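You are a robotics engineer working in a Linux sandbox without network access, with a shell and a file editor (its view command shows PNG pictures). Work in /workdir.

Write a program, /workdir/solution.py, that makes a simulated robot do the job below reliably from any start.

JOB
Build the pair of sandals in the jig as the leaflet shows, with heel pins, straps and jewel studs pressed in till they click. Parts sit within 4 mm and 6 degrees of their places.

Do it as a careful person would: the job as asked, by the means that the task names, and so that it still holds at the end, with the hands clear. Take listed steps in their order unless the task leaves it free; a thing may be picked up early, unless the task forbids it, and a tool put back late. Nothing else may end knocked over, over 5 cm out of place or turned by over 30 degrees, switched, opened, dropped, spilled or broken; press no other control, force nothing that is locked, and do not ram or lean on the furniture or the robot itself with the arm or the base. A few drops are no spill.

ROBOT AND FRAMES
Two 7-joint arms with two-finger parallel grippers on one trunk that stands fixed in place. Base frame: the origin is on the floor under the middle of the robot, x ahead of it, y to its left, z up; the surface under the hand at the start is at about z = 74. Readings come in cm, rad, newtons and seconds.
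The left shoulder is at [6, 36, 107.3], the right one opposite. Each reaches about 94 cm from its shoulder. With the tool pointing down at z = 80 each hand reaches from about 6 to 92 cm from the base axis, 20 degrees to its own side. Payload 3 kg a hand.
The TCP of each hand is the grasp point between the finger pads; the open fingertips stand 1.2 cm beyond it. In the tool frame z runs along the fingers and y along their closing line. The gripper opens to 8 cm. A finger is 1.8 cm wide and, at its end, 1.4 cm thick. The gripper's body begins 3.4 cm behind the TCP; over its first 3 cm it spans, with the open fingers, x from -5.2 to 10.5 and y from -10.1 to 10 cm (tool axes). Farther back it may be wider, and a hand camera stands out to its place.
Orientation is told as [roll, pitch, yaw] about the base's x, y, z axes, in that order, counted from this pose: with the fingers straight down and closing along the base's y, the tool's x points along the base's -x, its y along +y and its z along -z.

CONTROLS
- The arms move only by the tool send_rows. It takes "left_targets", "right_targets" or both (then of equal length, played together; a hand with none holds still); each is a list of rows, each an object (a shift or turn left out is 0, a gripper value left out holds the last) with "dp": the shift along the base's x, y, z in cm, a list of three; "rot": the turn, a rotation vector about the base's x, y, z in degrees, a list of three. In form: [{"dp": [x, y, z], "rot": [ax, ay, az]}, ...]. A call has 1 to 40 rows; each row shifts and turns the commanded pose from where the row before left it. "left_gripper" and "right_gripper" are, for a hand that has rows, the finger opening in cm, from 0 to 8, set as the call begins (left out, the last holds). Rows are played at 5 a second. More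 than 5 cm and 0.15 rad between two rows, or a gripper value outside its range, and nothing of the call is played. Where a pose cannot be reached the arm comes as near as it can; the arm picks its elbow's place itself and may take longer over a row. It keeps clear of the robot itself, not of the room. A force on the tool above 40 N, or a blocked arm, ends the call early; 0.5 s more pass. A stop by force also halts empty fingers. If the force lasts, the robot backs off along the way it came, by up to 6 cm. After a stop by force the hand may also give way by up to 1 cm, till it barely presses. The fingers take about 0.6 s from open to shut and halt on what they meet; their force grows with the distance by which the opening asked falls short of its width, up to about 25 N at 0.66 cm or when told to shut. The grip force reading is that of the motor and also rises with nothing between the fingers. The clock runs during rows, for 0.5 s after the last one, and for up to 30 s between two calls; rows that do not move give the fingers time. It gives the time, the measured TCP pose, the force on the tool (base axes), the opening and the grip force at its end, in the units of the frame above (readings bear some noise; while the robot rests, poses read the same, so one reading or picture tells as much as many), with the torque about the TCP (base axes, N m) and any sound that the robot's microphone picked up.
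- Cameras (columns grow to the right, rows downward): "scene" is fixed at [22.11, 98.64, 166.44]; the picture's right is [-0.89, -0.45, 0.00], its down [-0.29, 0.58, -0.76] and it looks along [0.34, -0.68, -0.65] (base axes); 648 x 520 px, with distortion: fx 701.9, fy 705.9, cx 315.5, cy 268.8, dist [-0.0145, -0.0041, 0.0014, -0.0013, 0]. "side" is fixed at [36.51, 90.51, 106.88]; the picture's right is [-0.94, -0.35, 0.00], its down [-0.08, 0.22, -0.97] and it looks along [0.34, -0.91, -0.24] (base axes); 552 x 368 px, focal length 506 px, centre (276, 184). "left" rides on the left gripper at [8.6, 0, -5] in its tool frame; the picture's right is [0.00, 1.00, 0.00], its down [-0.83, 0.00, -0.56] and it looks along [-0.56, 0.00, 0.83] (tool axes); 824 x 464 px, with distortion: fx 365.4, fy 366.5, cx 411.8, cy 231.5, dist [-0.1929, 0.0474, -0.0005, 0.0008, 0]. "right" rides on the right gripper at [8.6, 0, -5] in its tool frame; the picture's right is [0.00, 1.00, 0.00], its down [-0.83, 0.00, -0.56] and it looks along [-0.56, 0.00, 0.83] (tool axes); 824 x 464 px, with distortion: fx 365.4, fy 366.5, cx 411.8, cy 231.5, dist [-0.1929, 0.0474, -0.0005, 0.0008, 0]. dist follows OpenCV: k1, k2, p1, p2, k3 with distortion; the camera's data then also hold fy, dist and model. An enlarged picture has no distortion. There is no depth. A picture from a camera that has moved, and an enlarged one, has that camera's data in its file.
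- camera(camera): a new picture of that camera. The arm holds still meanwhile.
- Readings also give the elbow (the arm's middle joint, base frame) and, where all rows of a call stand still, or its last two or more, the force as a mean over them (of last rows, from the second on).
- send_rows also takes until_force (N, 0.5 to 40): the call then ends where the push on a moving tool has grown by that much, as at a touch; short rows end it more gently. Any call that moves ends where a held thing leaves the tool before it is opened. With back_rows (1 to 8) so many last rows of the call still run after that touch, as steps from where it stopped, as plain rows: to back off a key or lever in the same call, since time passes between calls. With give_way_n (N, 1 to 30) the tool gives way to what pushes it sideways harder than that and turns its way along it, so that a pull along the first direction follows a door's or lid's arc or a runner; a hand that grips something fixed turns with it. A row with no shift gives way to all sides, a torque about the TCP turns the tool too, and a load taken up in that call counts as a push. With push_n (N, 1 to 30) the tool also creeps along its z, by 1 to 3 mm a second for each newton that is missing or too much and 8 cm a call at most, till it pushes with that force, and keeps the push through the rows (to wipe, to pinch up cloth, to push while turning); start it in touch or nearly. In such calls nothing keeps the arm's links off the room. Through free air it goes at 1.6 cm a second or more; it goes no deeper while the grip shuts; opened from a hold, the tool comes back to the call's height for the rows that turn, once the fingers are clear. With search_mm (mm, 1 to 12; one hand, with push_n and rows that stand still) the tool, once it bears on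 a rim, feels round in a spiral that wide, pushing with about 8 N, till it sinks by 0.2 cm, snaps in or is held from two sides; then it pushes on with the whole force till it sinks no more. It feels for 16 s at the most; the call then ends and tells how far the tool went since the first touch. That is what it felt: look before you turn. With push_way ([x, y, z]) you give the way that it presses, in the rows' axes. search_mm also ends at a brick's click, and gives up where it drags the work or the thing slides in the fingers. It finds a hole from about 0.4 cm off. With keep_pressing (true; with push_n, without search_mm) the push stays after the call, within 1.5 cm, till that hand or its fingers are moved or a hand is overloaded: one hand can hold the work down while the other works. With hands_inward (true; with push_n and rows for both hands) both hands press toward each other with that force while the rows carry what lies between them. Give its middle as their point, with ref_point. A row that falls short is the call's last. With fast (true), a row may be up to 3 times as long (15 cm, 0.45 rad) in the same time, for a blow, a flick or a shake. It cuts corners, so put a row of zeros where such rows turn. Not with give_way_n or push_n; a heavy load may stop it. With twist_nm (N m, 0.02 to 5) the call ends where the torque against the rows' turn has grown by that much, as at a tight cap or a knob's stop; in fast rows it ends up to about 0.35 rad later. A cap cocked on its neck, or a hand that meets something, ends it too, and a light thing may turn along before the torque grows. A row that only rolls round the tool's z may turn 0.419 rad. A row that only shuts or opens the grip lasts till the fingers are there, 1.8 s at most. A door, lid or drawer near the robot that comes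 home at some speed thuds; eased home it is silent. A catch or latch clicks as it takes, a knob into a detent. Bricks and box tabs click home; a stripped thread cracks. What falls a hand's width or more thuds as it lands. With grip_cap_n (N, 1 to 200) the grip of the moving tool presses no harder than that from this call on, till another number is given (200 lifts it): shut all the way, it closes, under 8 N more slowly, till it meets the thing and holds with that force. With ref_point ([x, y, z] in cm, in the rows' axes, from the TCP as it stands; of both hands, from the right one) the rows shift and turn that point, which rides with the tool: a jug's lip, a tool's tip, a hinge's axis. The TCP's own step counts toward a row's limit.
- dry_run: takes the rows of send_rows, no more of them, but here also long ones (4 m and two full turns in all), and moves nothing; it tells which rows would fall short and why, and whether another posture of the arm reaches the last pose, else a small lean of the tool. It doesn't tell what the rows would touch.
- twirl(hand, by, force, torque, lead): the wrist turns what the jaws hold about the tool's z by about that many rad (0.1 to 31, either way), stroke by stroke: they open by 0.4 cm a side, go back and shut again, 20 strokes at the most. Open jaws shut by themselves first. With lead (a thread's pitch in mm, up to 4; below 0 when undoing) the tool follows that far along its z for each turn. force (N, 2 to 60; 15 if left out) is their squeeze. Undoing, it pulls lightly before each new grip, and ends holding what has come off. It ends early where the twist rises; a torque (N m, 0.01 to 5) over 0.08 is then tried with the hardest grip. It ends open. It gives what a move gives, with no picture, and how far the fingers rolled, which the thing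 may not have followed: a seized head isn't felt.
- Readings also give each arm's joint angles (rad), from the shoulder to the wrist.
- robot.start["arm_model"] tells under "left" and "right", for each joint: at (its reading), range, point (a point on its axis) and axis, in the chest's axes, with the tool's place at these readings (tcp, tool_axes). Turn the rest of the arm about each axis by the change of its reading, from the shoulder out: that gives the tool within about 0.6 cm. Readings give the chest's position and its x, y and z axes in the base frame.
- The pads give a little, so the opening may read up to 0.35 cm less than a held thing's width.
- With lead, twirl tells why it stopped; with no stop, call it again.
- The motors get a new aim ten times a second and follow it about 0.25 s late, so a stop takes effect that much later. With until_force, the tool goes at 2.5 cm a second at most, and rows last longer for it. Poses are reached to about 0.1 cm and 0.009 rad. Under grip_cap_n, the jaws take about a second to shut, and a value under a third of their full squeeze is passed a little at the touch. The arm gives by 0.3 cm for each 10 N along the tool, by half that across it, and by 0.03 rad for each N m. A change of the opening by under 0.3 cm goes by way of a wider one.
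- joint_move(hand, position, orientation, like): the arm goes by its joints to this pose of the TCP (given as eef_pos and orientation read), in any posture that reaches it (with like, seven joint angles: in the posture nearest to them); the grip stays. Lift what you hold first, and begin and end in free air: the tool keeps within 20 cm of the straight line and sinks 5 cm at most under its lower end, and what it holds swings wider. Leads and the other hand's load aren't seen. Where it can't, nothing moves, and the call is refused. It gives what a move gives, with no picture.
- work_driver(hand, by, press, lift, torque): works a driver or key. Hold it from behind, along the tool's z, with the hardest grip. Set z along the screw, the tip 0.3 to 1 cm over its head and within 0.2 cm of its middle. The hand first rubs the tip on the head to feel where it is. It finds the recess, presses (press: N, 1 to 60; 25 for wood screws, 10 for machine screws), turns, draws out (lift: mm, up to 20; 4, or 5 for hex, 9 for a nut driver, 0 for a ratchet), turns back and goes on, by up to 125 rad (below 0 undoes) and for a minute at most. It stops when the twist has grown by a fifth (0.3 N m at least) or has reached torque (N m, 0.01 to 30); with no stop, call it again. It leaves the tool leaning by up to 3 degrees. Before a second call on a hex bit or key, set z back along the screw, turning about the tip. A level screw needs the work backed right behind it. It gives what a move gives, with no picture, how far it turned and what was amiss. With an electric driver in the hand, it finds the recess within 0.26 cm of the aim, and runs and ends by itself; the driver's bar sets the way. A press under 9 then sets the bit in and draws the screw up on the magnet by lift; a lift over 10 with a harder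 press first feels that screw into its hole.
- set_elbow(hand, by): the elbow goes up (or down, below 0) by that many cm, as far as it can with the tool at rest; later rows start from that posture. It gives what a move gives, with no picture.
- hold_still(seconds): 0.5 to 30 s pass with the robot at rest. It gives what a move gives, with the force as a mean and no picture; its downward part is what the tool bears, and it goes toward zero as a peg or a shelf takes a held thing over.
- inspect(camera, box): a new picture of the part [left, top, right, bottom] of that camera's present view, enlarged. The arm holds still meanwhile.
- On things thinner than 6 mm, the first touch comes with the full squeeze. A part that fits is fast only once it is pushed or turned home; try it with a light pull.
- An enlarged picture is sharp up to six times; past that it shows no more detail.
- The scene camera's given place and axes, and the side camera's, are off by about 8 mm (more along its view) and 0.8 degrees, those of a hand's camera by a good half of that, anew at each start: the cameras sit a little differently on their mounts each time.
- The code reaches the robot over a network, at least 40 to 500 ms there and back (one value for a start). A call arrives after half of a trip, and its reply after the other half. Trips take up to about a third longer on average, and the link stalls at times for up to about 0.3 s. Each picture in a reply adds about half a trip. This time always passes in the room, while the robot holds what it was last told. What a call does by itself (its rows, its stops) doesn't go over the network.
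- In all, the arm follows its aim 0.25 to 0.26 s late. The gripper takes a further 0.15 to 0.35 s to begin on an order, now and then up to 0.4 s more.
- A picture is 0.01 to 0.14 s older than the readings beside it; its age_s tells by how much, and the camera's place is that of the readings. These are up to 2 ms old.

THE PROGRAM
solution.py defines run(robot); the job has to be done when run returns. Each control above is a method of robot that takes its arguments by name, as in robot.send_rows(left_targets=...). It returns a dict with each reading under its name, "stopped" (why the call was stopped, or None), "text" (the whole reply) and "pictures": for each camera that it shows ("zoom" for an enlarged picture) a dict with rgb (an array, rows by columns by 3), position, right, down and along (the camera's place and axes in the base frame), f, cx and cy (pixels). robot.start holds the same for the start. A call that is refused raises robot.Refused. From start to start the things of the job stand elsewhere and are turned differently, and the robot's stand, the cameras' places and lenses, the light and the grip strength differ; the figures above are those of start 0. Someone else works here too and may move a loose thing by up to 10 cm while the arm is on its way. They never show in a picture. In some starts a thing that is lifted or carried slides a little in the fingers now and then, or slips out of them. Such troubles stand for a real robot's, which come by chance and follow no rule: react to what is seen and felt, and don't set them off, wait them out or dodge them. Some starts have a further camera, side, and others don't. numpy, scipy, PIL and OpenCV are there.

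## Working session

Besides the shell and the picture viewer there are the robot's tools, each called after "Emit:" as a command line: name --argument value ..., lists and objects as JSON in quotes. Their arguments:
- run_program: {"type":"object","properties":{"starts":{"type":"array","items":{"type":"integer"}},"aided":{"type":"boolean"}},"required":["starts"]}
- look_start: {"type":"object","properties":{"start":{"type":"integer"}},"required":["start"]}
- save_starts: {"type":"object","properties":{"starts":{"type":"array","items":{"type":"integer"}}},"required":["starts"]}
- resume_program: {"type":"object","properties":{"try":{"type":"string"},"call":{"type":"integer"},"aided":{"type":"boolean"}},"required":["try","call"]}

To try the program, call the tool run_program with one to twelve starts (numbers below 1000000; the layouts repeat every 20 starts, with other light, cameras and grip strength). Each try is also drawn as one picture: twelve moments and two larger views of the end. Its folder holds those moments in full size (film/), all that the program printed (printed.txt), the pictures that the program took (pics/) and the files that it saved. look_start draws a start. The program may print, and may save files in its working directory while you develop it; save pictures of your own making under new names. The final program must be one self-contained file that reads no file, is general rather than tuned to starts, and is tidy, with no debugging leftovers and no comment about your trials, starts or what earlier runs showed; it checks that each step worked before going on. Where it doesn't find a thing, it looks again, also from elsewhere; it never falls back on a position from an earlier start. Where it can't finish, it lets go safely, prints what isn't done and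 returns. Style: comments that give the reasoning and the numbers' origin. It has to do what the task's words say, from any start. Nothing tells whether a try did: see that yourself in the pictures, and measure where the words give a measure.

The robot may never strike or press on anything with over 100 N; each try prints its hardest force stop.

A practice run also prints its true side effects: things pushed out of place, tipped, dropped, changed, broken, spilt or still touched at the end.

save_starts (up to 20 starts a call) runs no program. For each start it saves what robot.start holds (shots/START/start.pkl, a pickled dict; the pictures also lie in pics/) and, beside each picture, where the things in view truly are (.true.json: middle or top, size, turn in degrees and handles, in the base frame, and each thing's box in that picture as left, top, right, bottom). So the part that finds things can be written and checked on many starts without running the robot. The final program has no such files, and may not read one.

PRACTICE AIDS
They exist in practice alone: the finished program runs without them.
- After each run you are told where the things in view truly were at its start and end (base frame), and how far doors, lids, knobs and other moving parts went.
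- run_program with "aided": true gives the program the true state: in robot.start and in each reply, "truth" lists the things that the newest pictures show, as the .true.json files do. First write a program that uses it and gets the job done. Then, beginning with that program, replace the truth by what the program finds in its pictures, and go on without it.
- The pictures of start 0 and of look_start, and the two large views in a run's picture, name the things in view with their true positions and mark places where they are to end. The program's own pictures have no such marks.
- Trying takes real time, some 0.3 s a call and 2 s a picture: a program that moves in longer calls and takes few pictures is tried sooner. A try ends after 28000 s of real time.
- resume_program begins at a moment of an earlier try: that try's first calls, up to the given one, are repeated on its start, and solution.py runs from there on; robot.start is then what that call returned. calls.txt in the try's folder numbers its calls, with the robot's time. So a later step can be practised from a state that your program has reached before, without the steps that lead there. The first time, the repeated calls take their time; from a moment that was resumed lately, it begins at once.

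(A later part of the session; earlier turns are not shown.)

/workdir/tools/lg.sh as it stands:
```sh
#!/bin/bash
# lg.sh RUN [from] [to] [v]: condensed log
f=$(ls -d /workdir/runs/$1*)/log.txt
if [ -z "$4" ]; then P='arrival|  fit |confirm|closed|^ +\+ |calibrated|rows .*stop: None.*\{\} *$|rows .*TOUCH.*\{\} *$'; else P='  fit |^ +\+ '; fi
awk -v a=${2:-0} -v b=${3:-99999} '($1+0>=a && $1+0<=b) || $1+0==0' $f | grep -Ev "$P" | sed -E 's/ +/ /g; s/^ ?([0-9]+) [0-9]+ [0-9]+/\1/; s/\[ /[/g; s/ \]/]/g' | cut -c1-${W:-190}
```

```bash
cd /workdir; cat src/i_job.py; cat tools/dev.py; cat tools/x_dev.py
```

```text
# ---------------------------------------------------------------- the order of the work

# N, for 2 s each. A pin rubs with 10 N and clicks at about 20; with the arm's sideways drag, the last press
# stays under the robot's stop at 40 N.
PRESSES = (8, 15, 15, 22, 22, 28)
MOVES, SETBACKS = 150, 15       # the job needs about 30 moves; it is given up after so many setbacks at one seat


def on_jig(part):
    """Whether a part lies on the jig, or so near that it would be in the way of the fingers."""
    x, y, _ = part.points().T
    return ((x > -5) & (x < 22) & (np.abs(y) < 11)).any()


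def distinct(options):
    """The cheapest of these options whose picks differ by more than 0.2 rad."""
    kept = []
    for option in sorted(options, key=lambda option: option[0]):
        pick, picks = option[1].pick, [plan.pick for _, plan, _ in kept]
        if len(kept) < 5 and all(pick.arm is not p.arm or np.linalg.norm(turn_between(pick.tool, p.tool)) > 0.2 for p in picks):
            kept.append(option)
    return kept


class Job(Worker):
    """Fills the seats in the leaflet's order, and makes good what goes wrong on the way."""

    def begin(self):
        views = self.survey()
        self.calibrate(views)
        self.take_stock(views, *AREA)

    def open_seats(self):
        return [seat for seat in self.seats if not seat.part]

    def work(self):
        """Makes one move after another; after a setback it first finds out how things stand."""
        setbacks = collections.Counter()
        for _ in range(MOVES):
            try:
                if not self.calibrated:
                    self.begin()
                self.put_right()
                if not self.open_seats():
                    return self.look_over()
                self.advance(self.open_seats()[0])
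            except self.mishaps as trouble:
                print("Setback:", trouble)
                setbacks[len(self.open_seats())] += 1
                if max(setbacks.values()) == SETBACKS:
                    return
                self.take_note(trouble)

    def take_note(self, trouble):
        """What falls may knock the top part off a stack, and what has shifted takes along what lies on it."""
        if isinstance(trouble, Dropped):
            arm, part = trouble.arm, trouble.arm.load.part
            part.at, part.checks, arm.load = arm.tool() @ arm.load.at, 0, None
            below = [seat for seat in self.seats if seat.is_next() and seat.name == part.name and seat.error(part)[0] < 1]
            if below:       # it may well have fallen into its seat
                part.at = twin(part.shape, below[0].pose(), part.at)
                part.doubt()
            else:
                self.bench.parts.remove(part)
                self.lost.append(part.centre())
            for side in HANDS:
                self.reopen([seat for seat in self.seats if seat.side == side and seat.part][-1:])
        if isinstance(trouble, Shifted):
            self.reopen([seat for seat in self.seats[self.seats.index(trouble.seat):] if seat.side == trouble.seat.side])

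    def reopen(self, seats):
        """Has the parts in these seats looked at again; they count as loose unless a pin holds them together."""
        for seat in seats:
            if seat.part:
                seat.part.doubt()
                if not any(s.part and s.side == seat.side and s.name == "pin" for s in self.seats):
                    seat.part.fitted, seat.part.checks, seat.part = False, 0, None

    def free_hands(self):
        for arm in sorted(self.arms, key=lambda arm: bool(arm.load)):
            if arm.overstretched():
                arm.follow([shifted(arm.tool(), Z * max(20 - arm.tool()[2, 3], 0))], 1, until_force=15)
                arm.unwind(shifted(arm.tool(), 4 * Z - 8 * X))
            if arm.load:
                self.lay_down(arm)
            else:
                self.rise(arm)

    def put_right(self):
        """Frees the hands, looks at whatever may no longer be where it was, and finishes what stands in a seat."""
        self.free_hands()
        for arm in self.arms:
            if arm.wound_up():
                self.park(arm)
        self.examine_unclear()
        self.find_lost()
        for seat, part in itertools.product(self.seats, self.loose()):
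            if seat.is_next() and not part.fitted and seat.takes(part) and part.checks < (5 if seat.name in SNAPS else 2):
                self.finish(seat, part, self.arms[HANDS.index(seat.side)])

    def advance(self, seat):
        """One move toward filling a seat."""
        parts = [part for part in self.loose() if part.name == seat.name]
        if not parts:
            self.bench.phantoms.clear()
            self.take_stock(self.survey(), *AREA)
            if seat.name not in [part.name for part in self.loose()]:
                raise Trouble(f"no {seat.name} is to be seen")
            return
        part = max(parts, key=lambda p: 100 * on_jig(p) + SIDE[seat.side] * p.centre()[1])
        in_the_way = [other for other in self.loose() if other is not part and on_jig(other)]
        if in_the_way:
            self.move_part(max(in_the_way, key=lambda p: p.points()[:, 2].max()))
        else:
            self.move_part(part, seat)

    def move_part(self, part, seat=None, waiting=()):
        """Takes a part to its seat, or aside if there is none; or first takes away a part that is in its way."""
        if not part.examined and part.name in ("shank", "stud"):     # the overview shows too little of them
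            return self.examine(part)
        neighbours = sorted((p for p in self.loose() if p is not part and p not in waiting),
                            key=lambda p: cKDTree(p.points()).query(part.points()[::5])[0].min())[:4]
        for other in neighbours:
            points = part.points()
            if (BARE_TABLE.bearing([other]).at(points, 0) > points[:, 2] + 0.5).mean() > 0.02:
                return self.move_part(other, None, (*waiting, part))
        if len(part.failures) > 2 and not part.laid and self.shove_free(part):
            return
        for draws in ([0], [1, 2, 3, 4]):
            for _, plan, goal in distinct([option for draw in draws for option in self.options(part, seat, draw)]):
                if self.within_reach(plan.pick.arm, plan.pick.tool, plan.put.tool if plan.meeting is None else plan.meeting @ plan.pick.grip):
                    return self.carry_out(part, plan, goal)
            for without in [[other] for other in neighbours] + [neighbours]:
                if without and self.options(part, seat, draws[0], without):
                    return self.move_part(without[0], None, (*waiting, part))
        if not self.shove_free(part):
            part.doubt()
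            raise Trouble(f"the hands can't get at the {part.name}")

    def shove_free(self, part):
        """Shoves a part to where it is easier to pick up, and tells whether there was a way to."""
        for shove in shoves(part, self.ground(part), self.arms)[:8]:
            if self.within_reach(shove.arm, shove.start, shifted(shove.start, shove.travel)):
                part.failures.clear()
                self.shove(part, shove)
                return True
        return False

    def options(self, part, seat, draw, without=()):
        """The ways to move a part: each one's cost, its plan, and the seat at which it ends, if it does.

        How a part will sit in a skewed grip isn't known beforehand, so with one it is only laid aside.
        """
        grips, ground = grips_of(part.name, draw), self.ground(part, *without)
        picks = grips.holds(part.at, ground, self.arms)
        for key, hold in picks.items():
            repeats = sum(np.abs(hold.grip - grip).max() < 0.5 for grip in part.failures)
            picks[key] = hold._replace(cost=hold.cost + 1.5 * repeats)
        plans, puts = [], {}
        if seat and not draw:
            puts = grips.holds(seat.pose(), ground, self.arms, seat.step.lifts, upright=3)
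            plans = [(plan.cost, plan, seat) for plan in grips.plans(picks, puts)]
            if not puts:
                return []
        if min([plan[0] for plan in plans], default=np.inf) > 4:
            for arm in self.arms:
                among = np.array([hold.number for hold in grips.cheapest(picks, arm, 50)], int)
                aside = self.table_holds(part, grips, self.ground(*without), arm, among) if len(among) else {}
                plans += [(plan.cost + 2 + 3 * part.laid, plan, None) for plan in grips.plans(picks, aside)]
                if puts and len(among):
                    plans += [(plan.cost + 2.5, plan, seat) for plan in grips.handovers(picks, puts, arm, self.other(arm), ground)]
        return plans

    def within_reach(self, arm, first, then):
        """Asks the robot whether an arm can go to one pose and on to another; its own choice of posture decides that."""
        ground = self.ground()
        self.park(self.other(arm))
        there, onward = (arm.any_route(goal, ground, self.other(arm).tool(), start)[0] for start, goal in ((None, first), (first, then)))
        return bool(there and onward) and arm.can_follow(there + onward)

    def carry_out(self, part, plan, seat):
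        part.failures.append(plan.pick.grip)        # struck out again if all goes well
        try:
            self.pick(part, plan.pick)
        finally:
            part.doubt()
        if plan.meeting is not None:
            self.pass_on(plan)
        if seat:
            self.insert(seat, plan.put)
            self.inspect_seat(seat, part)
            self.finish(seat, part, plan.put.arm)
        else:
            self.lay_down(plan.put.arm)
        part.failures.pop()

    def finish(self, seat, part, arm):
        """Presses a part that stands in its seat home, if it has yet to click or isn't quite down, and checks it.

        A click between two moves may go unheard, so one that stays silent counts as fast after two full presses.
        """
        part.checks += 1
        part.doubt()
        if not seat.takes(part):
            raise Trouble(f"the {part.name} lies beside its place")
        if (seat.name in SNAPS and not self.link.clicks) or seat.error(part)[1] > 0.15:
            self.press(arm, seat, part, PRESSES if seat.name in SNAPS else PRESSES[:1])
            self.inspect_seat(seat, part)
        beside, above = seat.error(part)
        if beside > 0.35 or above > (0.35 if self.link.clicks else 0.2):        # a catch may take a little above the seat
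            raise Trouble(f"the {part.name} isn't down in its place")
        if seat.name in SNAPS and not self.link.clicks and part.checks < 2:
            raise Trouble(f"the {part.name} didn't click")
        seat.part, part.fitted, part.examined, self.link.clicks = part, True, True, 0
        print("Done:", seat)

    def look_over(self):
        """Measures the parts on top of each sandal once more, against the job's 0.4 cm and 6 degrees."""
        for side in HANDS:
            seats = [seat for seat in self.seats if seat.side == side][-5:]
            views = self.look_round(np.vstack([seat.part.points() for seat in seats]), 2, 1, [seat.part for seat in seats])
            for seat in seats:
                part = seat.part
                blockers = self.bench.blockers(self.resting(part), part.centre())
                at, score, _ = fit(part.shape, part.at, views, NARROWING[1:], slack(0.3, 3), blockers)
                place = twin(part.shape, seat.nominal, at)
                off = np.linalg.norm(apply(at, part.shape.centre) - apply(place, part.shape.centre))
                if score < 0.4 or off > 0.4 or np.degrees(np.linalg.norm(turn_between(place, at))) > 6:
                    print(f"Not sure: the {seat} looks out of its place")

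    def leave(self):
        """Lays down what is still held, takes both hands clear, and tells what isn't done."""
        for step in [self.free_hands] * 2 + [functools.partial(self.park, arm) for arm in self.arms * 2]:
            try:
                step()
            except self.mishaps as trouble:
                print("Setback:", trouble)
                self.take_note(trouble)
        for seat in self.open_seats():
            print("Not done:", seat)


def run(robot):
    job = Job(robot)
    job.work()
    job.leave()
import sys,pickle,glob,os,json,time
sys.path.insert(0,'/workdir/tools')
for _f in sorted(glob.glob('/workdir/src/*.py')): exec(compile(open(_f).read(),_f,'exec'))
from mont import mont
np.set_printoptions(precision=3,suppress=True,linewidth=200)
def mnt(x): return pose(x[:3],Rotation.from_rotvec(x[3:]).as_matrix())
def six(M): return np.r_[M[:3,3],np.degrees(Rotation.from_matrix(M[:3,:3]).as_rotvec())]
def eul(M): return np.r_[M[:3,3],Rotation.from_matrix(M[:3,:3]).as_euler('xyz',degrees=True)].round(2)
def ld(f): return pickle.load(open(f,'rb'))
def draw(v,items,up=1,rot=True,crop=None,gain=1.2,blockers=()):
    im=np.clip(cv2.resize(v.rgb,None,fx=up,fy=up,interpolation=cv2.INTER_CUBIC)*float(gain),0,255).astype(np.uint8); P=[]
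    cols=[(255,0,255),(0,255,255),(255,255,0),(255,60,60)]
    for k,(shape,at) in enumerate(items):
        e=Edges(v,shape,at,blockers,most=5000); p=(v.project(apply(at,shape.edge[e.index]))+0.5)*up-0.5; P.append(p)
        for q in p: cv2.circle(im,(int(round(q[0]*16)),int(round(q[1]*16))),10,cols[k%4],-1,cv2.LINE_AA,4)
    if crop:
        p=(v.project(apply(items[0][1],items[0][0].hull))+.5)*up-.5
        c=(p.min(0)+p.max(0))/2; w,h=crop; s=max(((p.max(0)-p.min(0))*1.4/[w,h]))
        M=np.array([[1/s,0,w/2-c[0]/s],[0,1/s,h/2-c[1]/s]]); im=cv2.warpAffine(im,M,(w,h),flags=cv2.INTER_AREA)
    return np.ascontiguousarray(im[::-1,::-1]) if rot else im
def survey_dir(s): return '/workdir/runs/%s_start%d/'%('007' if s<10 else '008',s)
_cal=ld('/workdir/view/cal.pkl') if os.path.exists('/workdir/view/cal.pkl') else {}
def survey(s):
    V=[]
    for h in HANDS:
        b,m=_cal[s,h]
        for i in range(6):
            v=View(ld(survey_dir(s)+'%s%d.pkl'%(h[0].upper(),i))['pic'],h,m); v.name='%s%d'%(h[0].upper(),i)
            v.screens=v.local(apply(v.told@inverse(CAMERA),mesh(finger_solids(8)))); v.pose=inverse(b)@v.pose; V.append(v)
    return V
def ortho(v,xr,yr,z=0,res=.08,step=5):
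    x=np.arange(xr[1],xr[0],-res); y=np.arange(yr[1],yr[0],-res); XX,YY=np.meshgrid(x,y,indexing='ij')
    P=np.stack([XX,YY,0*XX+z],-1); uv=v.project(P).astype(np.float32)
    a=np.clip(cv2.remap(v.rgb,uv[...,0],uv[...,1],cv2.INTER_LINEAR)*1.2*v.shows(P)[...,None],0,255).astype(np.uint8); g=a.copy()
    for t in np.arange(np.ceil(xr[0]/step)*step,xr[1],step):
        c=int((xr[1]-t)/res); cv2.line(g,(0,c),(len(y),c),(255,0,255),1); cv2.putText(a,'%g'%t,(2,c),0,.4,(255,255,0),1)
    for t in np.arange(np.ceil(yr[0]/step)*step,yr[1],step):
        c=int((yr[1]-t)/res); cv2.line(g,(c,0),(c,len(x)),(255,0,255),1); cv2.putText(a,'%g'%t,(c+2,12),0,.4,(255,255,0),1)
    return cv2.addWeighted(a,.7,g,.3,0)
TN={'heel tip':'heel tip','pegged heel':'heel','left slotted sole':'left sole','right slotted sole':'right sole','bent shank':'shank','left footbed':'left footbed','right footbed':'right footbed','padded heel pin':'pin','tall silver strap':'tall strap','low glitter strap':'low strap','jewel stud':'stud'}
Y0=[2,-3,7,12,-3,7,7,2,12,7,-3,7,7,2,-3,-3,12,7,7,7]
def truth(s):
    seen={}
    for f in sorted(glob.glob(f'/workdir/shots/{s}/pics/*.true.json')+glob.glob(f'/workdir/shots/{s+20}/pics/*.true.json')):
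        for t in json.load(open(f))['things']: seen[t['name'],tuple(np.round(t['centre'][:2]))]=(TN[t['name']],np.array(t['centre'])-[52.6,Y0[s%20],74],t['yaw'],t['tilt'])
    return list(seen.values())
old_survey=survey
def mkview(d):
    v=View.__new__(View); v.votes=None; v.cast=np.zeros(3); v.__dict__.update(d); v.bins=None; return v
def survey(s):
    f=sorted(glob.glob('/workdir/runs/*_start%d/survey.pkl'%s))
    V=[mkview(x) for x in ld(f[-1])['views']] if f else old_survey(s)
    for h in HANDS:
        own=[v for v in V if v.hand==h]
        for v in own: v.cast=np.zeros(3)
        c=np.median([v.off_colour() for v in own],0)
        for v in own: v.cast=c
    return V
def world(s):
    d=ld('/workdir/view/world%d.pkl'%s); B=Bench(); B.put_up(d['leaf']); B.parts=[Part(*p) for p in d['parts']]; return B
def job(run,call=None):
    """The job as it stood at a checkpoint, with a robot that does nothing."""
    g=globals()
    if '_load' not in g: exec(open('/workdir/tools/x_dev.py').read().split('_real_run')[0],g)
    d=glob.glob('/workdir/runs/%s*'%run)[0]; fs=sorted(glob.glob(d+'/ck*.pkl'))
    class R: Refused=KeyError
    return g['_load'](R(),fs[-1] if call is None else [f for f in fs if int(f[-8:-4])<=call][-1])
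def hd(h): return '%s w%.1f/%.1f th%d lean%d yaw%d c%.1f g%s'%(h.arm.hand[0],h.width,h.opening,angle(h.grip[:3,2],-Z),angle(h.tool[:3,2],-Z),eul(h.tool@pose(rotation=TOOL_DOWN))[5],h.cost,h.grip[:3,3].round(2))
# ======================= development wrapper (never in the final file)
import os as _os, json as _json, pickle as _pk, time as _time, traceback as _tb
try:
    import threadpoolctl as _tp; _tp.threadpool_limits(1)
except Exception: pass
cv2.setNumThreads(1)
np.set_printoptions(precision=2, suppress=True, linewidth=200)
_CFG = {}
class _D: calls = 0; t = 0; f = None; nview = 0; t0 = _time.time(); job = None
def _log(*a):
    _D.f.write('%4d %4.0f %4.0f ' % (_D.calls, _D.t, _time.time() - _D.t0) + ' '.join(str(x) for x in a) + '\n'); _D.f.flush()
def _eul(M): return np.r_[M[:3, 3], Rotation.from_matrix(M[:3, :3]).as_euler('xyz', degrees=True)].round(2)
def _six(M): return np.r_[M[:3, 3], np.degrees(Rotation.from_matrix(M[:3, :3]).as_rotvec())].round(2)
class _Robot:
    def __init__(s, r): s._r = r; s.start = r.start; s.Refused = r.Refused
    def __getattr__(s, n):
        f = getattr(s._r, n)
        def g(**k):
            _D.calls += 1
            try: r = f(**k)
            except s._r.Refused as e: _log('   REFUSED', n, e); raise
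            _D.t = r.get('time_s', _D.t)
            extra = {a: b for a, b in r.items() if a not in s._known and not a.startswith(('left', 'right')) and n != 'dry_run'}
            if n == 'send_rows':
                h = 'left' if 'left_targets' in k else 'right'
                if r['stopped'] or extra or any(x in k for x in ('until_force', 'push_n')) or _CFG.get('verbose'):
                    _log('      rows', h, len(k[h + '_targets']), {a: b for a, b in k.items() if 'targets' not in a}, 'stop:', r['stopped'] and r['stopped'].replace("; the commanded pose now lies on the row's line, as far along as the tool got", '').replace('the force on the tool changed by as much as was asked', 'TOUCH'), 'F', r[h + '_wrist_force'], 'op', r[h + '_opening'], {a: b for a, b in extra.items() if not a.startswith('stopped in')}, (r['text'].split('time_s')[0][-300:].strip(), r[h + '_eef_pos']) if 'push_n' in k else '')
            if n == 'dry_run' and 'every row' not in r['text']: _log('      dry', r['text'])
            if r.get('truth'): s.truth = r['truth']
            return r
        return g
    _known = {'stops so far', 'stopped', 'text', 'time_s', 'chest position', 'chest axes', 'truth', 'pictures'}
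def _vid(v):
    if not hasattr(v, 'file'):
        _D.nview += 1; v.file = _os.path.abspath('v%03d.pkl' % _D.nview)
    if not _os.path.exists(v.file):
        d = dict(v.__dict__, levels={}, bins=None, votes=None); d['rgb'] = cv2.imencode('.png', v.rgb, [cv2.IMWRITE_PNG_COMPRESSION, 1])[1]; d['valid'] = np.packbits(v.valid)
        _pk.dump(d, open(v.file, 'wb'))
    return v.file
def _vload(f, cache={}):
    if f not in cache:
        v = View.__new__(View); v.__dict__.update(_pk.load(open(f, 'rb'))); v.rgb = cv2.imdecode(v.rgb, 1); v.bins = None
        v.valid = np.unpackbits(v.valid)[:v.rgb.size // 3].reshape(v.rgb.shape[:2]); cache[f] = v
    return cache[f]
def _pd(p): return dict({k: v for k, v in p.__dict__.items() if k != 'shape'}, views=[_vid(v) for v in p.views])
def _pl(d):
    p = Part(d['name'], d['at']); p.__dict__.update(d); p.views = [_vload(f) for f in d['views']]; return p
def _save(j):
    ix = j.bench.parts.index
    d = dict(calls=_D.calls, start=j.link.robot.start, readings={k: v for k, v in j.link.readings.items() if k != 'pictures'}, leaf=j.bench.clutter[-1], parts=[_pd(p) for p in j.bench.parts],
             phantoms=[_pd(p) for p in j.bench.phantoms], job={k: v for k, v in j.__dict__.items() if k not in ('link', 'bench', 'arms', 'seats', 'mishaps')},
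             arms=[dict(base=a.base, mount=a.mount, cast=a.cast, shots=a.shots, camera=a.camera, load=a.load and (ix(a.load.part),) + tuple(a.load[1:])) for a in j.arms],
             seats=[dict({k: v for k, v in s.__dict__.items() if k not in ('step', 'support', 'nominal', 'earlier', 'usual')}, part=s.part and ix(s.part)) for s in j.seats])
    st = _os.path.abspath('start.pkl')
    if not _os.path.exists(st): _pk.dump(d['start'], open(st, 'wb'))
    d['start'] = st; _pk.dump(d, open('ck%04d.pkl' % _D.calls, 'wb'))
def _load(robot, f):
    d = _pk.load(open(f, 'rb')); robot.start = _pk.load(open(d['start'], 'rb'))
    global find_bench
    keep, find_bench = find_bench, lambda *a: pose()
    j = Job(robot); find_bench = keep
    j.link.readings = d['readings']; j.bench.put_up(d['leaf']); j.__dict__.update(d['job'])
    j.bench.parts = [_pl(p) for p in d['parts']]; j.bench.phantoms = [_pl(p) for p in d['phantoms']]
    for a, x in zip(j.arms, d['arms']):
        a.__dict__.update(x); a.load = x['load'] and Load(j.bench.parts[x['load'][0]], *x['load'][1:])
    for s, x in zip(j.seats, d['seats']):
        s.__dict__.update(x); s.part = None if x['part'] is None else j.bench.parts[x['part']]
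    _D.calls = d['calls']; return j
def _hd(h): return '%s w%.1f/%.1f th%d lean%d yaw%d c%.1f' % (h.arm.hand[0], h.width, h.opening, angle(h.grip[:3, 2], -Z), angle(h.tool[:3, 2], -Z), _eul(h.tool @ pose(rotation=TOOL_DOWN))[5], h.cost)
def _wrap(cls, name, before=None, after=None):
    f = getattr(cls, name)
    def g(self, *a, **k):
        c = before(self, *a, **k) if before else None
        r = f(self, *a, **k)
        if after: after(self, r, c, *a, **k)
        return r
    setattr(cls, name, g)
class _Stop(Exception): pass
def _ck(j):
    _save(j)
    if sum(s.part is not None for s in j.seats) >= _CFG.get('seats', 99) or _D.setbacks >= _CFG.get('setbacks', 99) or _time.time() - _D.t0 > _CFG.get('seconds', 1e9): raise _Stop
def _items(name, items):
    _pk.dump(items, open('o%04d_%s.pkl' % (_D.calls, name), 'wb'))
def _install():
    _D.setbacks = 0
    global print
    _p = print
    def print(*a):
        _log('##', *a); _D.setbacks += a[0].startswith('Setback')
        if not a[0].startswith('Done'): _p(_D.calls, *a)
    _wrap(Job, 'put_right', _ck)
    _wrap(Arm, 'look', None, lambda s, r, c, *a, **k: (setattr(_D, 'last', (getattr(_D, 'last', []) + [r])[-4:]), s.mount[0, 3] and _vid(r)))
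    _wrap(Cell, 'calibrate', None, lambda s, r, c, v: _log('calibrated', [_vid(x)[-8:-4] for x in v][::21], [(_six(a.base), _six(a.mount), (a.camera - CAMERA)[:3, 3]) for a in s.arms], 'leaf', s.bench.clutter[-1][0, :, 1].mean().round(1)))
    _wrap(Bench, 'search', lambda s, *a: len(s.parts), lambda s, r, c, v, lo, hi: _log('search', lo, hi, [_vid(x)[-8:-4] for x in v][-4:], ''.join('\n          + %s %s %.2f' % (p.name, _eul(p.at), p.score) for p in s.parts[c:]), 'missing', s.missing(), [(p.name, p.centre().round(), round(p.score, 2)) for p in r[:4]]))
    def ex(s, r, c, p):
        _log('examined', c, '->', p.name, _eul(p.at), '%.2f' % p.score, p in s.bench.parts, [_vid(v)[-8:-4] for v in _D.last[-3:]]); _items('examine', ([_vid(v) for v in p.views], [(p.name, p.at)]))
    _wrap(Cell, 'examine', lambda s, p: '%s %s %.2f' % (p.name, _eul(p.at), p.score), ex)
    _wrap(Job, 'carry_out', lambda s, p, pl, seat: _log('PLAN', p.name, _eul(p.at), '->', seat, '%.1f' % pl.cost, _hd(pl.pick), '|', _hd(pl.put), '' if pl.meeting is None else 'HANDOVER %s' % _eul(pl.meeting)))
    def cf(s, r, c, p, arm):
        _log('   confirm', (_six(p.at @ inverse(c))[3:]), (p.at - c)[:3, 3]); _items('confirm', ([_vid(_D.last[-1])], [(p.name, p.at)]))
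    _wrap(Worker, 'confirm', lambda s, p, arm: p.at.copy(), cf)
    _wrap(Worker, 'close_on', None, lambda s, r, c, p, h, t: _log('   closed', h.arm.read('opening'), 'of %.2f' % h.width, 'grip', h.arm.read('gripper_force'), 'off', _six(inverse(t) @ h.arm.tool())))
    def ml(s, r, c, arm, views, *a):
        _log('   load %.2f' % r, (arm.load.at - c)[:3, 3], _six(arm.load.at @ inverse(c))[3:], [_vid(v)[-8:-4] for v in views]); _items('load', ([_vid(v) for v in views], [(arm.load.part.name, arm.tool() @ arm.load.at)]))
    _wrap(Worker, 'measure_load', lambda s, arm, v, *a: arm.load.at.copy(), ml)
    def mb(s, r, c, seat, arm):
        sp = seat.support and seat.support.part
        _log('   support', _eul(sp.at) if sp else _six(seat.jig), 'part', _eul(arm.load.part.at)); _items('both', ([_vid(v) for v in r], [(arm.load.part.name, arm.load.part.at)] + ([(sp.name, sp.at)] if sp else [('jig', seat.jig)])))
    _wrap(Worker, 'measure_both', None, mb)
    _wrap(Worker, 'let_go', lambda s, arm, o: _log('   let go at', _eul(arm.tool() @ arm.load.at)))
    def ins(s, r, c, seat, p):
        _log('   seat', np.round(seat.error(p), 2), _eul(p.at), 'wanted', _eul(seat.pose())); _items('seat', ([_vid(v) for v in p.views], [(p.name, p.at)]))
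    _wrap(Worker, 'inspect_seat', None, ins)
    _wrap(Worker, 'shove', lambda s, p, sh: _log('SHOVE', p.name, _eul(p.at), sh.arm.hand, 'c%.1f' % sh.cost, sh.travel.round(1), sh.opening, 'lean %d' % angle(sh.start[:3, 2], -Z), _eul(sh.start)))
    _wrap(Arm, 'unwind', lambda s, g: _log('UNWIND', s.hand, s.read('joint angles'), bool(s.load)), lambda s, r, c, g: _log('   unwound', s.read('joint angles'), _six(inverse(g) @ s.tool()), s.link.readings['stopped']))
    _wrap(Cell, 'turn_aside', lambda s, a, g: _log('TURN ASIDE', a.hand, _eul(a.tool()), _eul(g)))
    _wrap(Job, 'take_note', lambda s, t: isinstance(t, ValueError) and _log(_tb.format_exc()))
    _wrap(Worker, 'press', None, lambda s, r, c, *a: _log('   pressed', s.link.clicks))
    if _CFG.get('verbose'):
        _wrap(Arm, 'follow', None, lambda s, r, c, path, *a, **k: path and _log('         arrival', _six(inverse(path[-1]) @ s.tool())))
    global fit
    _fit = fit
    if _CFG.get('fits'):
        def fit(shape, *a, **k):
            r = _fit(shape, *a, **k)
            who = __import__('sys')._getframe(1).f_code.co_name
            if who not in ('judge', 'find_leaflet'): _log('         fit' if who != 'look_over' else '   final', who, '%.2f %.2f' % r[1:], _eul(r[0]) if who == 'look_over' else '')
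            return r
_real_run = run
def run(robot):
    _CFG.update(_json.load(open('/workdir/devcfg.json'))); _D.f = open('log.txt', 'w'); _install(); robot = _Robot(robot)
    try:
        if _CFG.get('resume'):
            j = _load(robot, _CFG['resume'])
            if _CFG.get('code'): exec(open(_CFG['code']).read(), dict(globals(), j=j, robot=robot)); return
            j.work(); j.leave()
        else: _real_run(robot)
    except _Stop: _log('stopped by config')
    except Exception: _log(_tb.format_exc()); print('CRASH', _tb.format_exc()[-600:])
    _log('end, cpu %.0f' % _time.process_time(), 'rss', __import__('resource').getrusage(0).ru_maxrss // 1000)
```

```bash
cd /workdir; cat src/d_search.py | head -150; cat src/b_models.py | sed -n 95,173p
```

```text
# ---------------------------------------------------------------- finding loose parts

HUES = ("black", "beige", "grey", "brown", "blue", "gold", "rim", "edge")
SEEN = 0.6      # the least score at which a part counts as seen; wrong readings score about 0.2 to 0.5
CLEAR = 0.76    # from this score on, no look-alike is to be feared
NARROWING = (0.8, 0.5, 0.3, 0.2, 0.12, 0.08)        # cm to each side of an edge in which a fit looks for it


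class Ground:
    """Height of the highest thing at each spot of the table, in cells of 0.1 cm."""

    CELL, CORNER, SIZE = 0.1, np.array([-36.0, -72.0]), (920, 1440)
    STEP = np.float32(0.002)        # heights are kept as 16-bit counts of so many cm

    def __init__(self, solids):
        self.heights, self.widened = np.zeros(self.SIZE, np.int16), {}
        layers = []
        for solid in solids:
            count = 1 if np.allclose(solid[0, :, :2], solid[-1, :, :2], atol=0.3) else 100
            rings = np.linspace(solid[0], solid[-1], count + 1)
            layers += [(upper[0, 2], lower) for lower, upper in zip(rings, rings[1:])]
        for height, outline in sorted(layers, key=lambda layer: layer[0]):
            cv2.fillConvexPoly(self.heights, self.cells(outline)[:, ::-1].astype(np.int32), round(height / self.STEP))

    def bearing(self, parts):
        """This ground with parts lying on it."""
        other = copy.copy(self)
        other.heights, other.widened = self.heights.copy(), {}
        for part in parts:
            cloud = apply(part.at, part.shape.cloud)
            np.maximum.at(other.heights, tuple(self.cells(cloud).T), np.int16(cloud[:, 2] / self.STEP))
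        return other

    def cells(self, points):
        return np.clip(((points[..., :2] - self.CORNER) / self.CELL + 0.5).astype(int), 0, np.array(self.SIZE) - 1)

    def at(self, points, within):
        """The greatest height within so many cm of each point, or the least if within is negative."""
        size = 2 * round(abs(within) / self.CELL) + 1
        if (within > 0, size) not in self.widened:
            disc = cv2.getStructuringElement(cv2.MORPH_ELLIPSE if size < 16 else cv2.MORPH_RECT, (size, size))
            self.widened[within > 0, size] = (cv2.dilate if within > 0 else cv2.erode)(self.heights, disc)
        cells = self.cells(points)
        return self.widened[within > 0, size][cells[..., 0], cells[..., 1]] * self.STEP


def spins(shape, degrees=15):
    """The turns about its own axis after which a part is the same."""
    return [pose(rotation=turn(Z, spin)) for spin in np.arange(0, 360, max(360 / shape.symmetry, degrees))]


def twin(shape, at, like):
    """Of the poses in which a part looks the same, the one nearest to another pose."""
    if shape.symmetry == ROUND:
        return pose(at[:3, 3], align(like[:3, 2], at[:3, 2]) @ like[:3, :3])
    return max((at @ spin for spin in spins(shape)), key=lambda other: np.sum(other[:3, :3] * like[:3, :3]))


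def stable(shape, down):
    """A part rests with this way down if tipping it 7 degrees to any side lifts its middle."""
    corners = shape.hull - shape.middle
    tipped = unit(down + 0.12 * ring(circle(0, 0, 1, 8), 0) @ align(Z, down).T)
    return (corners @ tipped.T).max(axis=0).min() > (corners @ down).max()


def stances(shape):
    """The ways in which a part can rest, as rotations from upright. Upright, as in a rack, comes first."""
    corners, downs = shape.hull - shape.middle, [-Z]
    for down in sorted(ConvexHull(corners).equations[:, :3], key=lambda d: (corners @ d).max()):
        if stable(shape, down):
            if shape.symmetry == ROUND:
                down = np.array([np.hypot(*down[:2]), 0, down[2]])
            twins = [down, down * [-1, -1, 1]][:shape.symmetry]
            if min(angle(other, downs).min() for other in twins) > (12 if shape.radius > 5 else 30):
                downs.append(down)
    return [align(down, -Z) for down in downs]


class Template:
    """What the colour volume should hold round a part in one stance, measured from its anchor.

    Mostly the faces that look upward count: the steep ones of a shiny part mirror the bench. A fringe
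    beside the part has to lack its colour, so that it doesn't match inside something larger. Polished
    steel may take on any colour, so there the upper edges count as much, and one of them is the anchor.
    A strap on its side shows its colour only on a thin rim, which is looked for with a halo round it.
    """

    def __init__(self, shape, stance, count):
        skin = shape.skin @ stance.T
        hues = np.array([HUES.index(c) for c in shape.colours])[shape.skin_solid]
        up = (shape.skin_normal @ stance.T)[:, 2]
        if (up > 0.3).mean() < 0.1 and "grey" in shape.paint:
            hues, up = np.where(hues == HUES.index("grey"), HUES.index("rim"), hues), np.where(up > 0.3, up, -1)
        weight = np.cumsum(np.maximum(up + 0.25, 0) ** 2)
        inner = np.searchsorted(weight, (np.arange(count) + 0.5) / count * weight[-1])
        around = (skin[inner][:, None] + ring(circle(0, 0, 0.9, 6), 0)).reshape(-1, 3)
        outer = np.nonzero(cKDTree(skin[:, :2]).query(around[:, :2])[0] > 0.55)[0]
        outer = outer[np.linspace(0, len(outer) - 1, count // 2).astype(int)]
        points, self.hues = np.r_[skin[inner], around[outer]], np.r_[hues[inner], hues[inner[outer // 6]]]
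        self.weights = np.float32([1 / count] * count + [-1 / count] * len(outer))
        self.hue = np.bincount(hues[inner]).argmax()
        if shape.polished:
            upper = shape.edge[shape.sharp & (np.maximum(shape.normal1 @ stance[2], shape.normal2 @ stance[2]) > 0.5)]
            upper = upper[np.linspace(0, len(upper) - 1, count).astype(int)] @ stance.T
            self.hue = HUES.index("edge")
            points, self.hues = np.r_[points, upper], np.r_[self.hues, [self.hue] * count]
            self.hues[count:count + len(outer)] = self.hue
            self.weights = np.r_[self.weights * np.repeat([0.3, 1], [count, len(outer)]), [0.7 / count] * count]
        own = points[(self.hues == self.hue) & (self.weights > 0)]
        anchor = own[np.linalg.norm(own - own.mean(axis=0), axis=1).argmin()]
        self.points, self.height, self.part = points - anchor, anchor[2] - skin[:, 2].min(), pose(-anchor, stance)


STANCES = {name: stances(shape) for name, shape in SHAPES.items()}
PROPPED = {"shank": [turn(Y, degrees) for degrees in (-32, 14, 28, 180, 142)]}      # it often leans on a rack
TEMPLATES = {name: [(Template(shape, s, 36), Template(shape, s, 140)) for s in STANCES[name] + PROPPED.get(name, [])]
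             for name, shape in SHAPES.items()}


class Volume:
    """For each colour and each spot over the table: 1 if all views show that colour there, -1 if all
    show bare bench. Another part's colour counts as 0, for that part may only stand in front, and so
    does whatever the bench or a known part accounts for."""

    CELL, SPARE = 0.35, 12      # spare layers below and above keep a template's points inside

    def __init__(self, views, low, high, bench, known):
        self.low = np.array([low[0], low[1], -self.SPARE * self.CELL])
        rows, columns = np.ceil((np.array(high) - low) / self.CELL).astype(int)
        heights, ballots = np.arange(0, 8.5, self.CELL), [self.votes(view, bench, known) for view in views]
        self.values = np.zeros((len(HUES), len(heights) + 2 * self.SPARE, rows, columns), np.int8)      # in hundredths
        self.values[:, :self.SPARE - 1] = -100
        for layer, height in enumerate(heights, self.SPARE):
            total = np.zeros((3, rows, columns, 3), np.float32)
            for view, (thirds, tops) in zip(views, ballots):
                lens = np.array([[view.f, 0, view.cx], [0, view.f, view.cy], [0, 0, 3]]) / 3 @ view.pose[:3, :3].T
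                plane = lens @ np.c_[Y * self.CELL, X * self.CELL, np.r_[low, height] - view.pose[:3, 3]]
                for sums, third in zip(total, thirds):
                    sums += cv2.warpPerspective(cv2.copyTo(third, np.uint8(tops < height + 0.5)), plane, (columns, rows),
                                                flags=cv2.WARP_INVERSE_MAP | cv2.INTER_LINEAR)
            total = np.concatenate(np.moveaxis(total, -1, 1))
            self.values[:, layer] = np.rint(100 * total[:-1] / np.maximum(total[-1], 1.5 * 255)).clip(-100, 100)
        # Edges are thin, so they get a halo by which a rough guess can find them.
        self.values[-1] = self.values[-1] // 2 + ndimage.maximum_filter(self.values[-1], (5, 3, 3)) // 2
        self.strides = np.array([columns, 1, rows * columns])

    def votes(self, view, bench, known):
        """For every third pixel the colours' chances and its worth, in three images, and the height of the fixed thing there."""
    "left footbed": plate(1, 0.5, 0.05, holes(0.5), "beige"),
    "right footbed": plate(-1, 0.5, 0.05, holes(0.5), "beige"),
    "pin": Shape([lathe(0, 0, [(1.7, 0), (1.66, 0.32), (1.46, 0.42)], 20),
                  lathe(0, 0, [(0.04, -4.73), (0.25, -4.3), (0.25, 0)], 10)],
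                 colours=["brown", "grey"], step=0.15, symmetry=ROUND),
    "tall strap": strap("tall strap"),
    "low strap": strap("low strap"),
    "stud": Shape([lathe(0, 0, [(0.99, 0), (1.0, 0.52), (0.88, 0.64)], 20),
                   lathe(0, 0, [(0.8, 0.64), (0.47, 1.03)], 10),
                   lathe(0, 0, [(0.15, -0.58), (0.22, -0.4), (0.22, 0)], 8)],
                  colours=["gold", "blue", "gold"], step=0.12, symmetry=ROUND),
}
KIT = [name for name in SHAPES for _ in range(1 if name.split()[0] in HANDS else 2)]


# ---------------------------------------------------------------- the bench
# The jig and the two racks that are fixed beside it. The origin is on the table, midway between the
# two heel nests; x runs toward the toes.

JIG_TOP = 0.8
NEST = 5.0      # y of the left nest
TABLE_EDGE = -20        # x of the table's front edge


def bench_solids():
    top = JIG_TOP
    rails = [box(-2.72, -2.39, NEST - 0.98, NEST + 0.98, top, top + 0.3),
             box(1.79, 2.12, NEST - 1.18, NEST + 1.18, top, top + 0.3)]
    rails += [box(-0.75, 0.75, y - 0.16, y + 0.16, top, top + 0.3) for y in (NEST - 2.06, NEST + 2.06)]
    stops = [lathe(x, y, [(0.3, top), (0.3, top + 0.62), (0.12, top + 0.88)], 8)
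             for x, y in ((13, 9.3), (13, 0.7), (20.2, 3.5))]
    bolts = [lathe(x, 9.2, [(0.45, top), (0.45, top + 0.18)], 6) for x in (-2.6, 20)]
    boards = [box(-2.8, 19.97, 11.5, 37.8, 0, 0.4), box(20.03, 22.4, 11.5, 34.5, 0, 0.4),
              box(22.44, 31.68, 1.2, 34.5, 0, 0.4)]
    rests = [box(-2.4, 1.8, 12.5, 37.5, 0.4, 5), box(13.2, 17.2, 12.5, 31.5, 0.4, 1), box(7.2, 8.2, 34.6, 37, 0.4, 2.4)]
    holders = [box(20.4, 22, 32.8, 34.4, 0.4, 2), box(23.1, 25.7, 22.8, 30.8, 0.4, 1.6),
               box(28.5, 31.1, 22.8, 30.8, 0.4, 1.6), box(26.2, 28.2, 17.4, 19.4, 0.4, 5.4)]
    return [solids + mirrored(solids) for solids in (rails + stops + bolts, boards, rests, holders)]


STEEL, BOARDS, RESTS, HOLDERS = bench_solids()
JIG, WOOD = [box(-3.55, 20.95, -10.16, 10.16, 0, JIG_TOP)], BOARDS + RESTS + HOLDERS
BENCH = Shape(JIG + STEEL + WOOD, colours=["wood"], step=0.4)
# The jig's lettering and the holders' tops with their holes: edges there aren't a part's.
MARKINGS = [ring(rectangle(12, 14, side * 2.2, side * 7.8), JIG_TOP) for side in (1, -1)] + [solid[1] for solid in HOLDERS]


def leaflet(y0, y1, spare=1.0):
    """The room taken by a leaflet that leans back on its stand, 29 cm high, with so many cm to spare at its foot."""
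    return np.array([ring(rectangle(x, 52, y0, y1), z) for x, z in ((32.5 - spare, 0), (47.3, 29))])


LEAFLET = Shape([np.array([ring(rectangle(x, x + 0.1, -21, 21), z) for x, z in ((32.5, 0), (47.5, 29))]),
                 box(32.5, 52, -21, 21, 0, 0.1)], colours=["grey"] * 2, step=0.5)


# What stands round the racks and has to be left alone: the wall, the leaflets, the holders and the wooden sole
# of another kit on the left, and a heap of cloth on the right.
CLUTTER = [box(51.5, 56, -110, 90, 0, 60), leaflet(49, 90), leaflet(-110, -69),
           box(1.6, 8.9, 42.8, 46.5, 0, 3), box(1.1, 9.5, 43.2, 46, 0, 4.45), box(0.9, 9.7, 49.1, 52.9, 0, 6.2),
           box(15, 24, 46.8, 72, 0, 2),
           box(11, 22, -51, -46.3, 0, 4.5), box(8, 34, -85, -51, 0, 12)]


# ---------------------------------------------------------------- the hand (tool frame)

TOOL_DOWN = np.diag([-1.0, 1, -1])
CAMERA = pose((8.6, 0, -5), np.c_[Y, unit([-0.8265, 0, -0.5629]), unit([-0.5629, 0, 0.8265])])
FINGERTIP = 1.25


def finger_solids(opening):
    """Each finger as its pad, the plate behind the pad, and the slanting shaft."""
    profile = ((0.88, -0.5), (0.88, 0.98), (0.55, FINGERTIP))
    pad, backing = (np.array([ring(rectangle(-w, w, a, b), z) for w, z in profile]) for a, b in ((0, 0.9), (0.9, 1.4)))
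    shaft = np.array([ring(rectangle(-w, w, a, b), z) for w, a, b, z in (
        (1.1, 1.1, 2.6, -3.4), (1.1, 1.71, 2.55, -2.4), (0.88, 0.82, 1.51, -0.5))])
    one = [s + [0, opening / 2, 0] for s in (pad, backing, shaft)]
    return one + mirrored(one)
```

```bash
cd /workdir/tools; W=190 ./lg.sh 027_start151 660 770 | grep -v "^left_\|^$" | cut -c1-200 | head -70
```

```text
665 load 0.63 [0.02 0.03 -0.1] [-0.49 9.03 -0.64] ['v166']
672 load 0.81 [-0.02 -0.01 0.12] [0.76 -8.16 0.83] ['v167', 'v168']
672 support [-0.13 -4.94 5.37 -0.15 -0.16 0.36] part [15.75 -4.95 4.24 0.26 8.02 -0.59]
675 load 0.87 [0. 0.01 0.01] [0.2 -0.36 0.08] ['v169', 'v170']
675 support [-0.13 -4.91 5.4 -0.16 -0.07 0.31] part [15.87 -4.86 4.57 0.41 0.44 0.31]
679 rows right 12 {'until_force': 5} stop: None F [0.6, 0.3, 2.1] op 6.11 {'heard': 'snap'} 
679 let go at [15.78 -4.96 1.89 0.42 0.01 -0.03]
683 seat [0.17 0.1] [15.85 -4.96 1.95 -0.59 -1.33 0.07] wanted [15.78 -4.84 1.9 0. 0. 0.31]
683 ## Done: low strap of the right sandal
685 PLAN stud [13.71 41.28 0.64 0.01 -0.02 -7.65] -> stud of the left sandal 1.3 l w2.0/3.0 th0 lean0 yaw97 c0.2 | l w2.0/3.0 th0 lean0 yaw-179 c0.0 
688 ## Setback: the stud doesn't lie as it did
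697 search [7.67 35.24] [19.76 47.32] ['v174', 'v175', 'v176'] missing ['stud'] []
697 examined stud [13.71 41.28 0.64 0.01 -0.02 -7.65] 0.00 -> stud [13.71 41.28 0.64 0.01 -0.02 -7.65] 0.00 False ['v174', 'v175', 'v176']
709 search [-0.33 27.24] [27.76 55.32] ['v177', 'v178', 'v179', 'v180'] 
715 examined stud [9.89 47.71 0.56 0.02 34.81 33.81] 0.77 -> stud [9.86 47.79 0.6 -0.03 34.8 19.24] 0.93 True ['v180', 'v181', 'v182']
715 ## Setback: the hands can't get at the stud
721 examined stud [9.86 47.79 0.6 -0.03 34.8 19.24] 0.00 -> stud [9.91 47.78 0.55 0.03 34.77 21.27] 0.96 True ['v182', 'v183', 'v184']
721 ## Setback: the hands can't get at the stud
727 examined stud [9.91 47.78 0.55 0.03 34.77 21.27] 0.00 -> stud [9.91 47.78 0.57 0.05 34.75 21.59] 0.95 True ['v184', 'v185', 'v186']
727 ## Setback: the hands can't get at the stud
733 examined stud [9.91 47.78 0.57 0.05 34.75 21.59] 0.00 -> stud [9.89 47.81 0.56 -0.01 34.78 19.67] 0.95 True ['v186', 'v187', 'v188']
733 ## Setback: the hands can't get at the stud
739 examined stud [9.89 47.81 0.56 -0.01 34.78 19.67] 0.00 -> stud [9.89 47.78 0.58 -0.02 34.8 19.5] 0.97 True ['v188', 'v189', 'v190']
739 ## Setback: the hands can't get at the stud
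745 examined stud [9.89 47.78 0.58 -0.02 34.8 19.5] 0.00 -> stud [9.88 47.75 0.57 -0.03 34.78 21.17] 0.89 True ['v190', 'v191', 'v192']
745 ## Setback: the hands can't get at the stud
751 examined stud [9.88 47.75 0.57 -0.03 34.78 21.17] 0.00 -> stud [9.89 47.78 0.57 -0.04 34.79 20.82] 0.86 True ['v192', 'v193', 'v194']
751 ## Setback: the hands can't get at the stud
757 examined stud [9.89 47.78 0.57 -0.04 34.79 20.82] 0.00 -> stud [9.89 47.8 0.57 -0.03 34.8 19.51] 0.94 True ['v194', 'v195', 'v196']
757 ## Setback: the hands can't get at the stud
763 examined stud [9.89 47.8 0.57 -0.03 34.8 19.51] 0.00 -> stud [9.89 47.8 0.59 0.05 34.79 21.36] 0.93 True ['v196', 'v197', 'v198']
763 ## Setback: the hands can't get at the stud
763 stopped by config
763 end, cpu 839 rss 458
```

```bash
cd /workdir/tools; export OMP_NUM_THREADS=1 PYTHONPATH=$PYTHONPATH:/workdir/tools; cat ov.py; NC=2 python ov.py 027_start151 v177 v178 v180 v181 v182 v183
```

```text
# usage: ov.py RUN pattern... : draws the saved overlays
from dev import *
exec(open('/workdir/tools/x_dev.py').read().split('_real_run')[0])
d=glob.glob('/workdir/runs/%s*'%sys.argv[1])[0]; ims=[]
for pat in sys.argv[2:]:
    if pat[0]=='v': ims.append(draw(_vload(d+'/'+pat+'.pkl'),[])); continue
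    for f in sorted(glob.glob(d+'/o*%s*.pkl'%pat)):
        vs,items=ld(f)
        for v in vs[:int(os.environ.get('NV',2))]:
            v=_vload(v); it=[(JIG_SHAPE if n=='jig' else SHAPES[n],at) for n,at in items]
            im=draw(v,it,blockers=[apply(a,s.triangles) for s,a in it]+[mesh(JIG+WOOD)]); cv2.putText(im,os.path.basename(f)[:-4]+' '+v.file[-8:-4],(5,22),0,.8,(255,255,0),2); ims.append(im)
mont(ims,'/workdir/view/a.png',int(os.environ.get('NC',2)))
print(len(ims))
6
```

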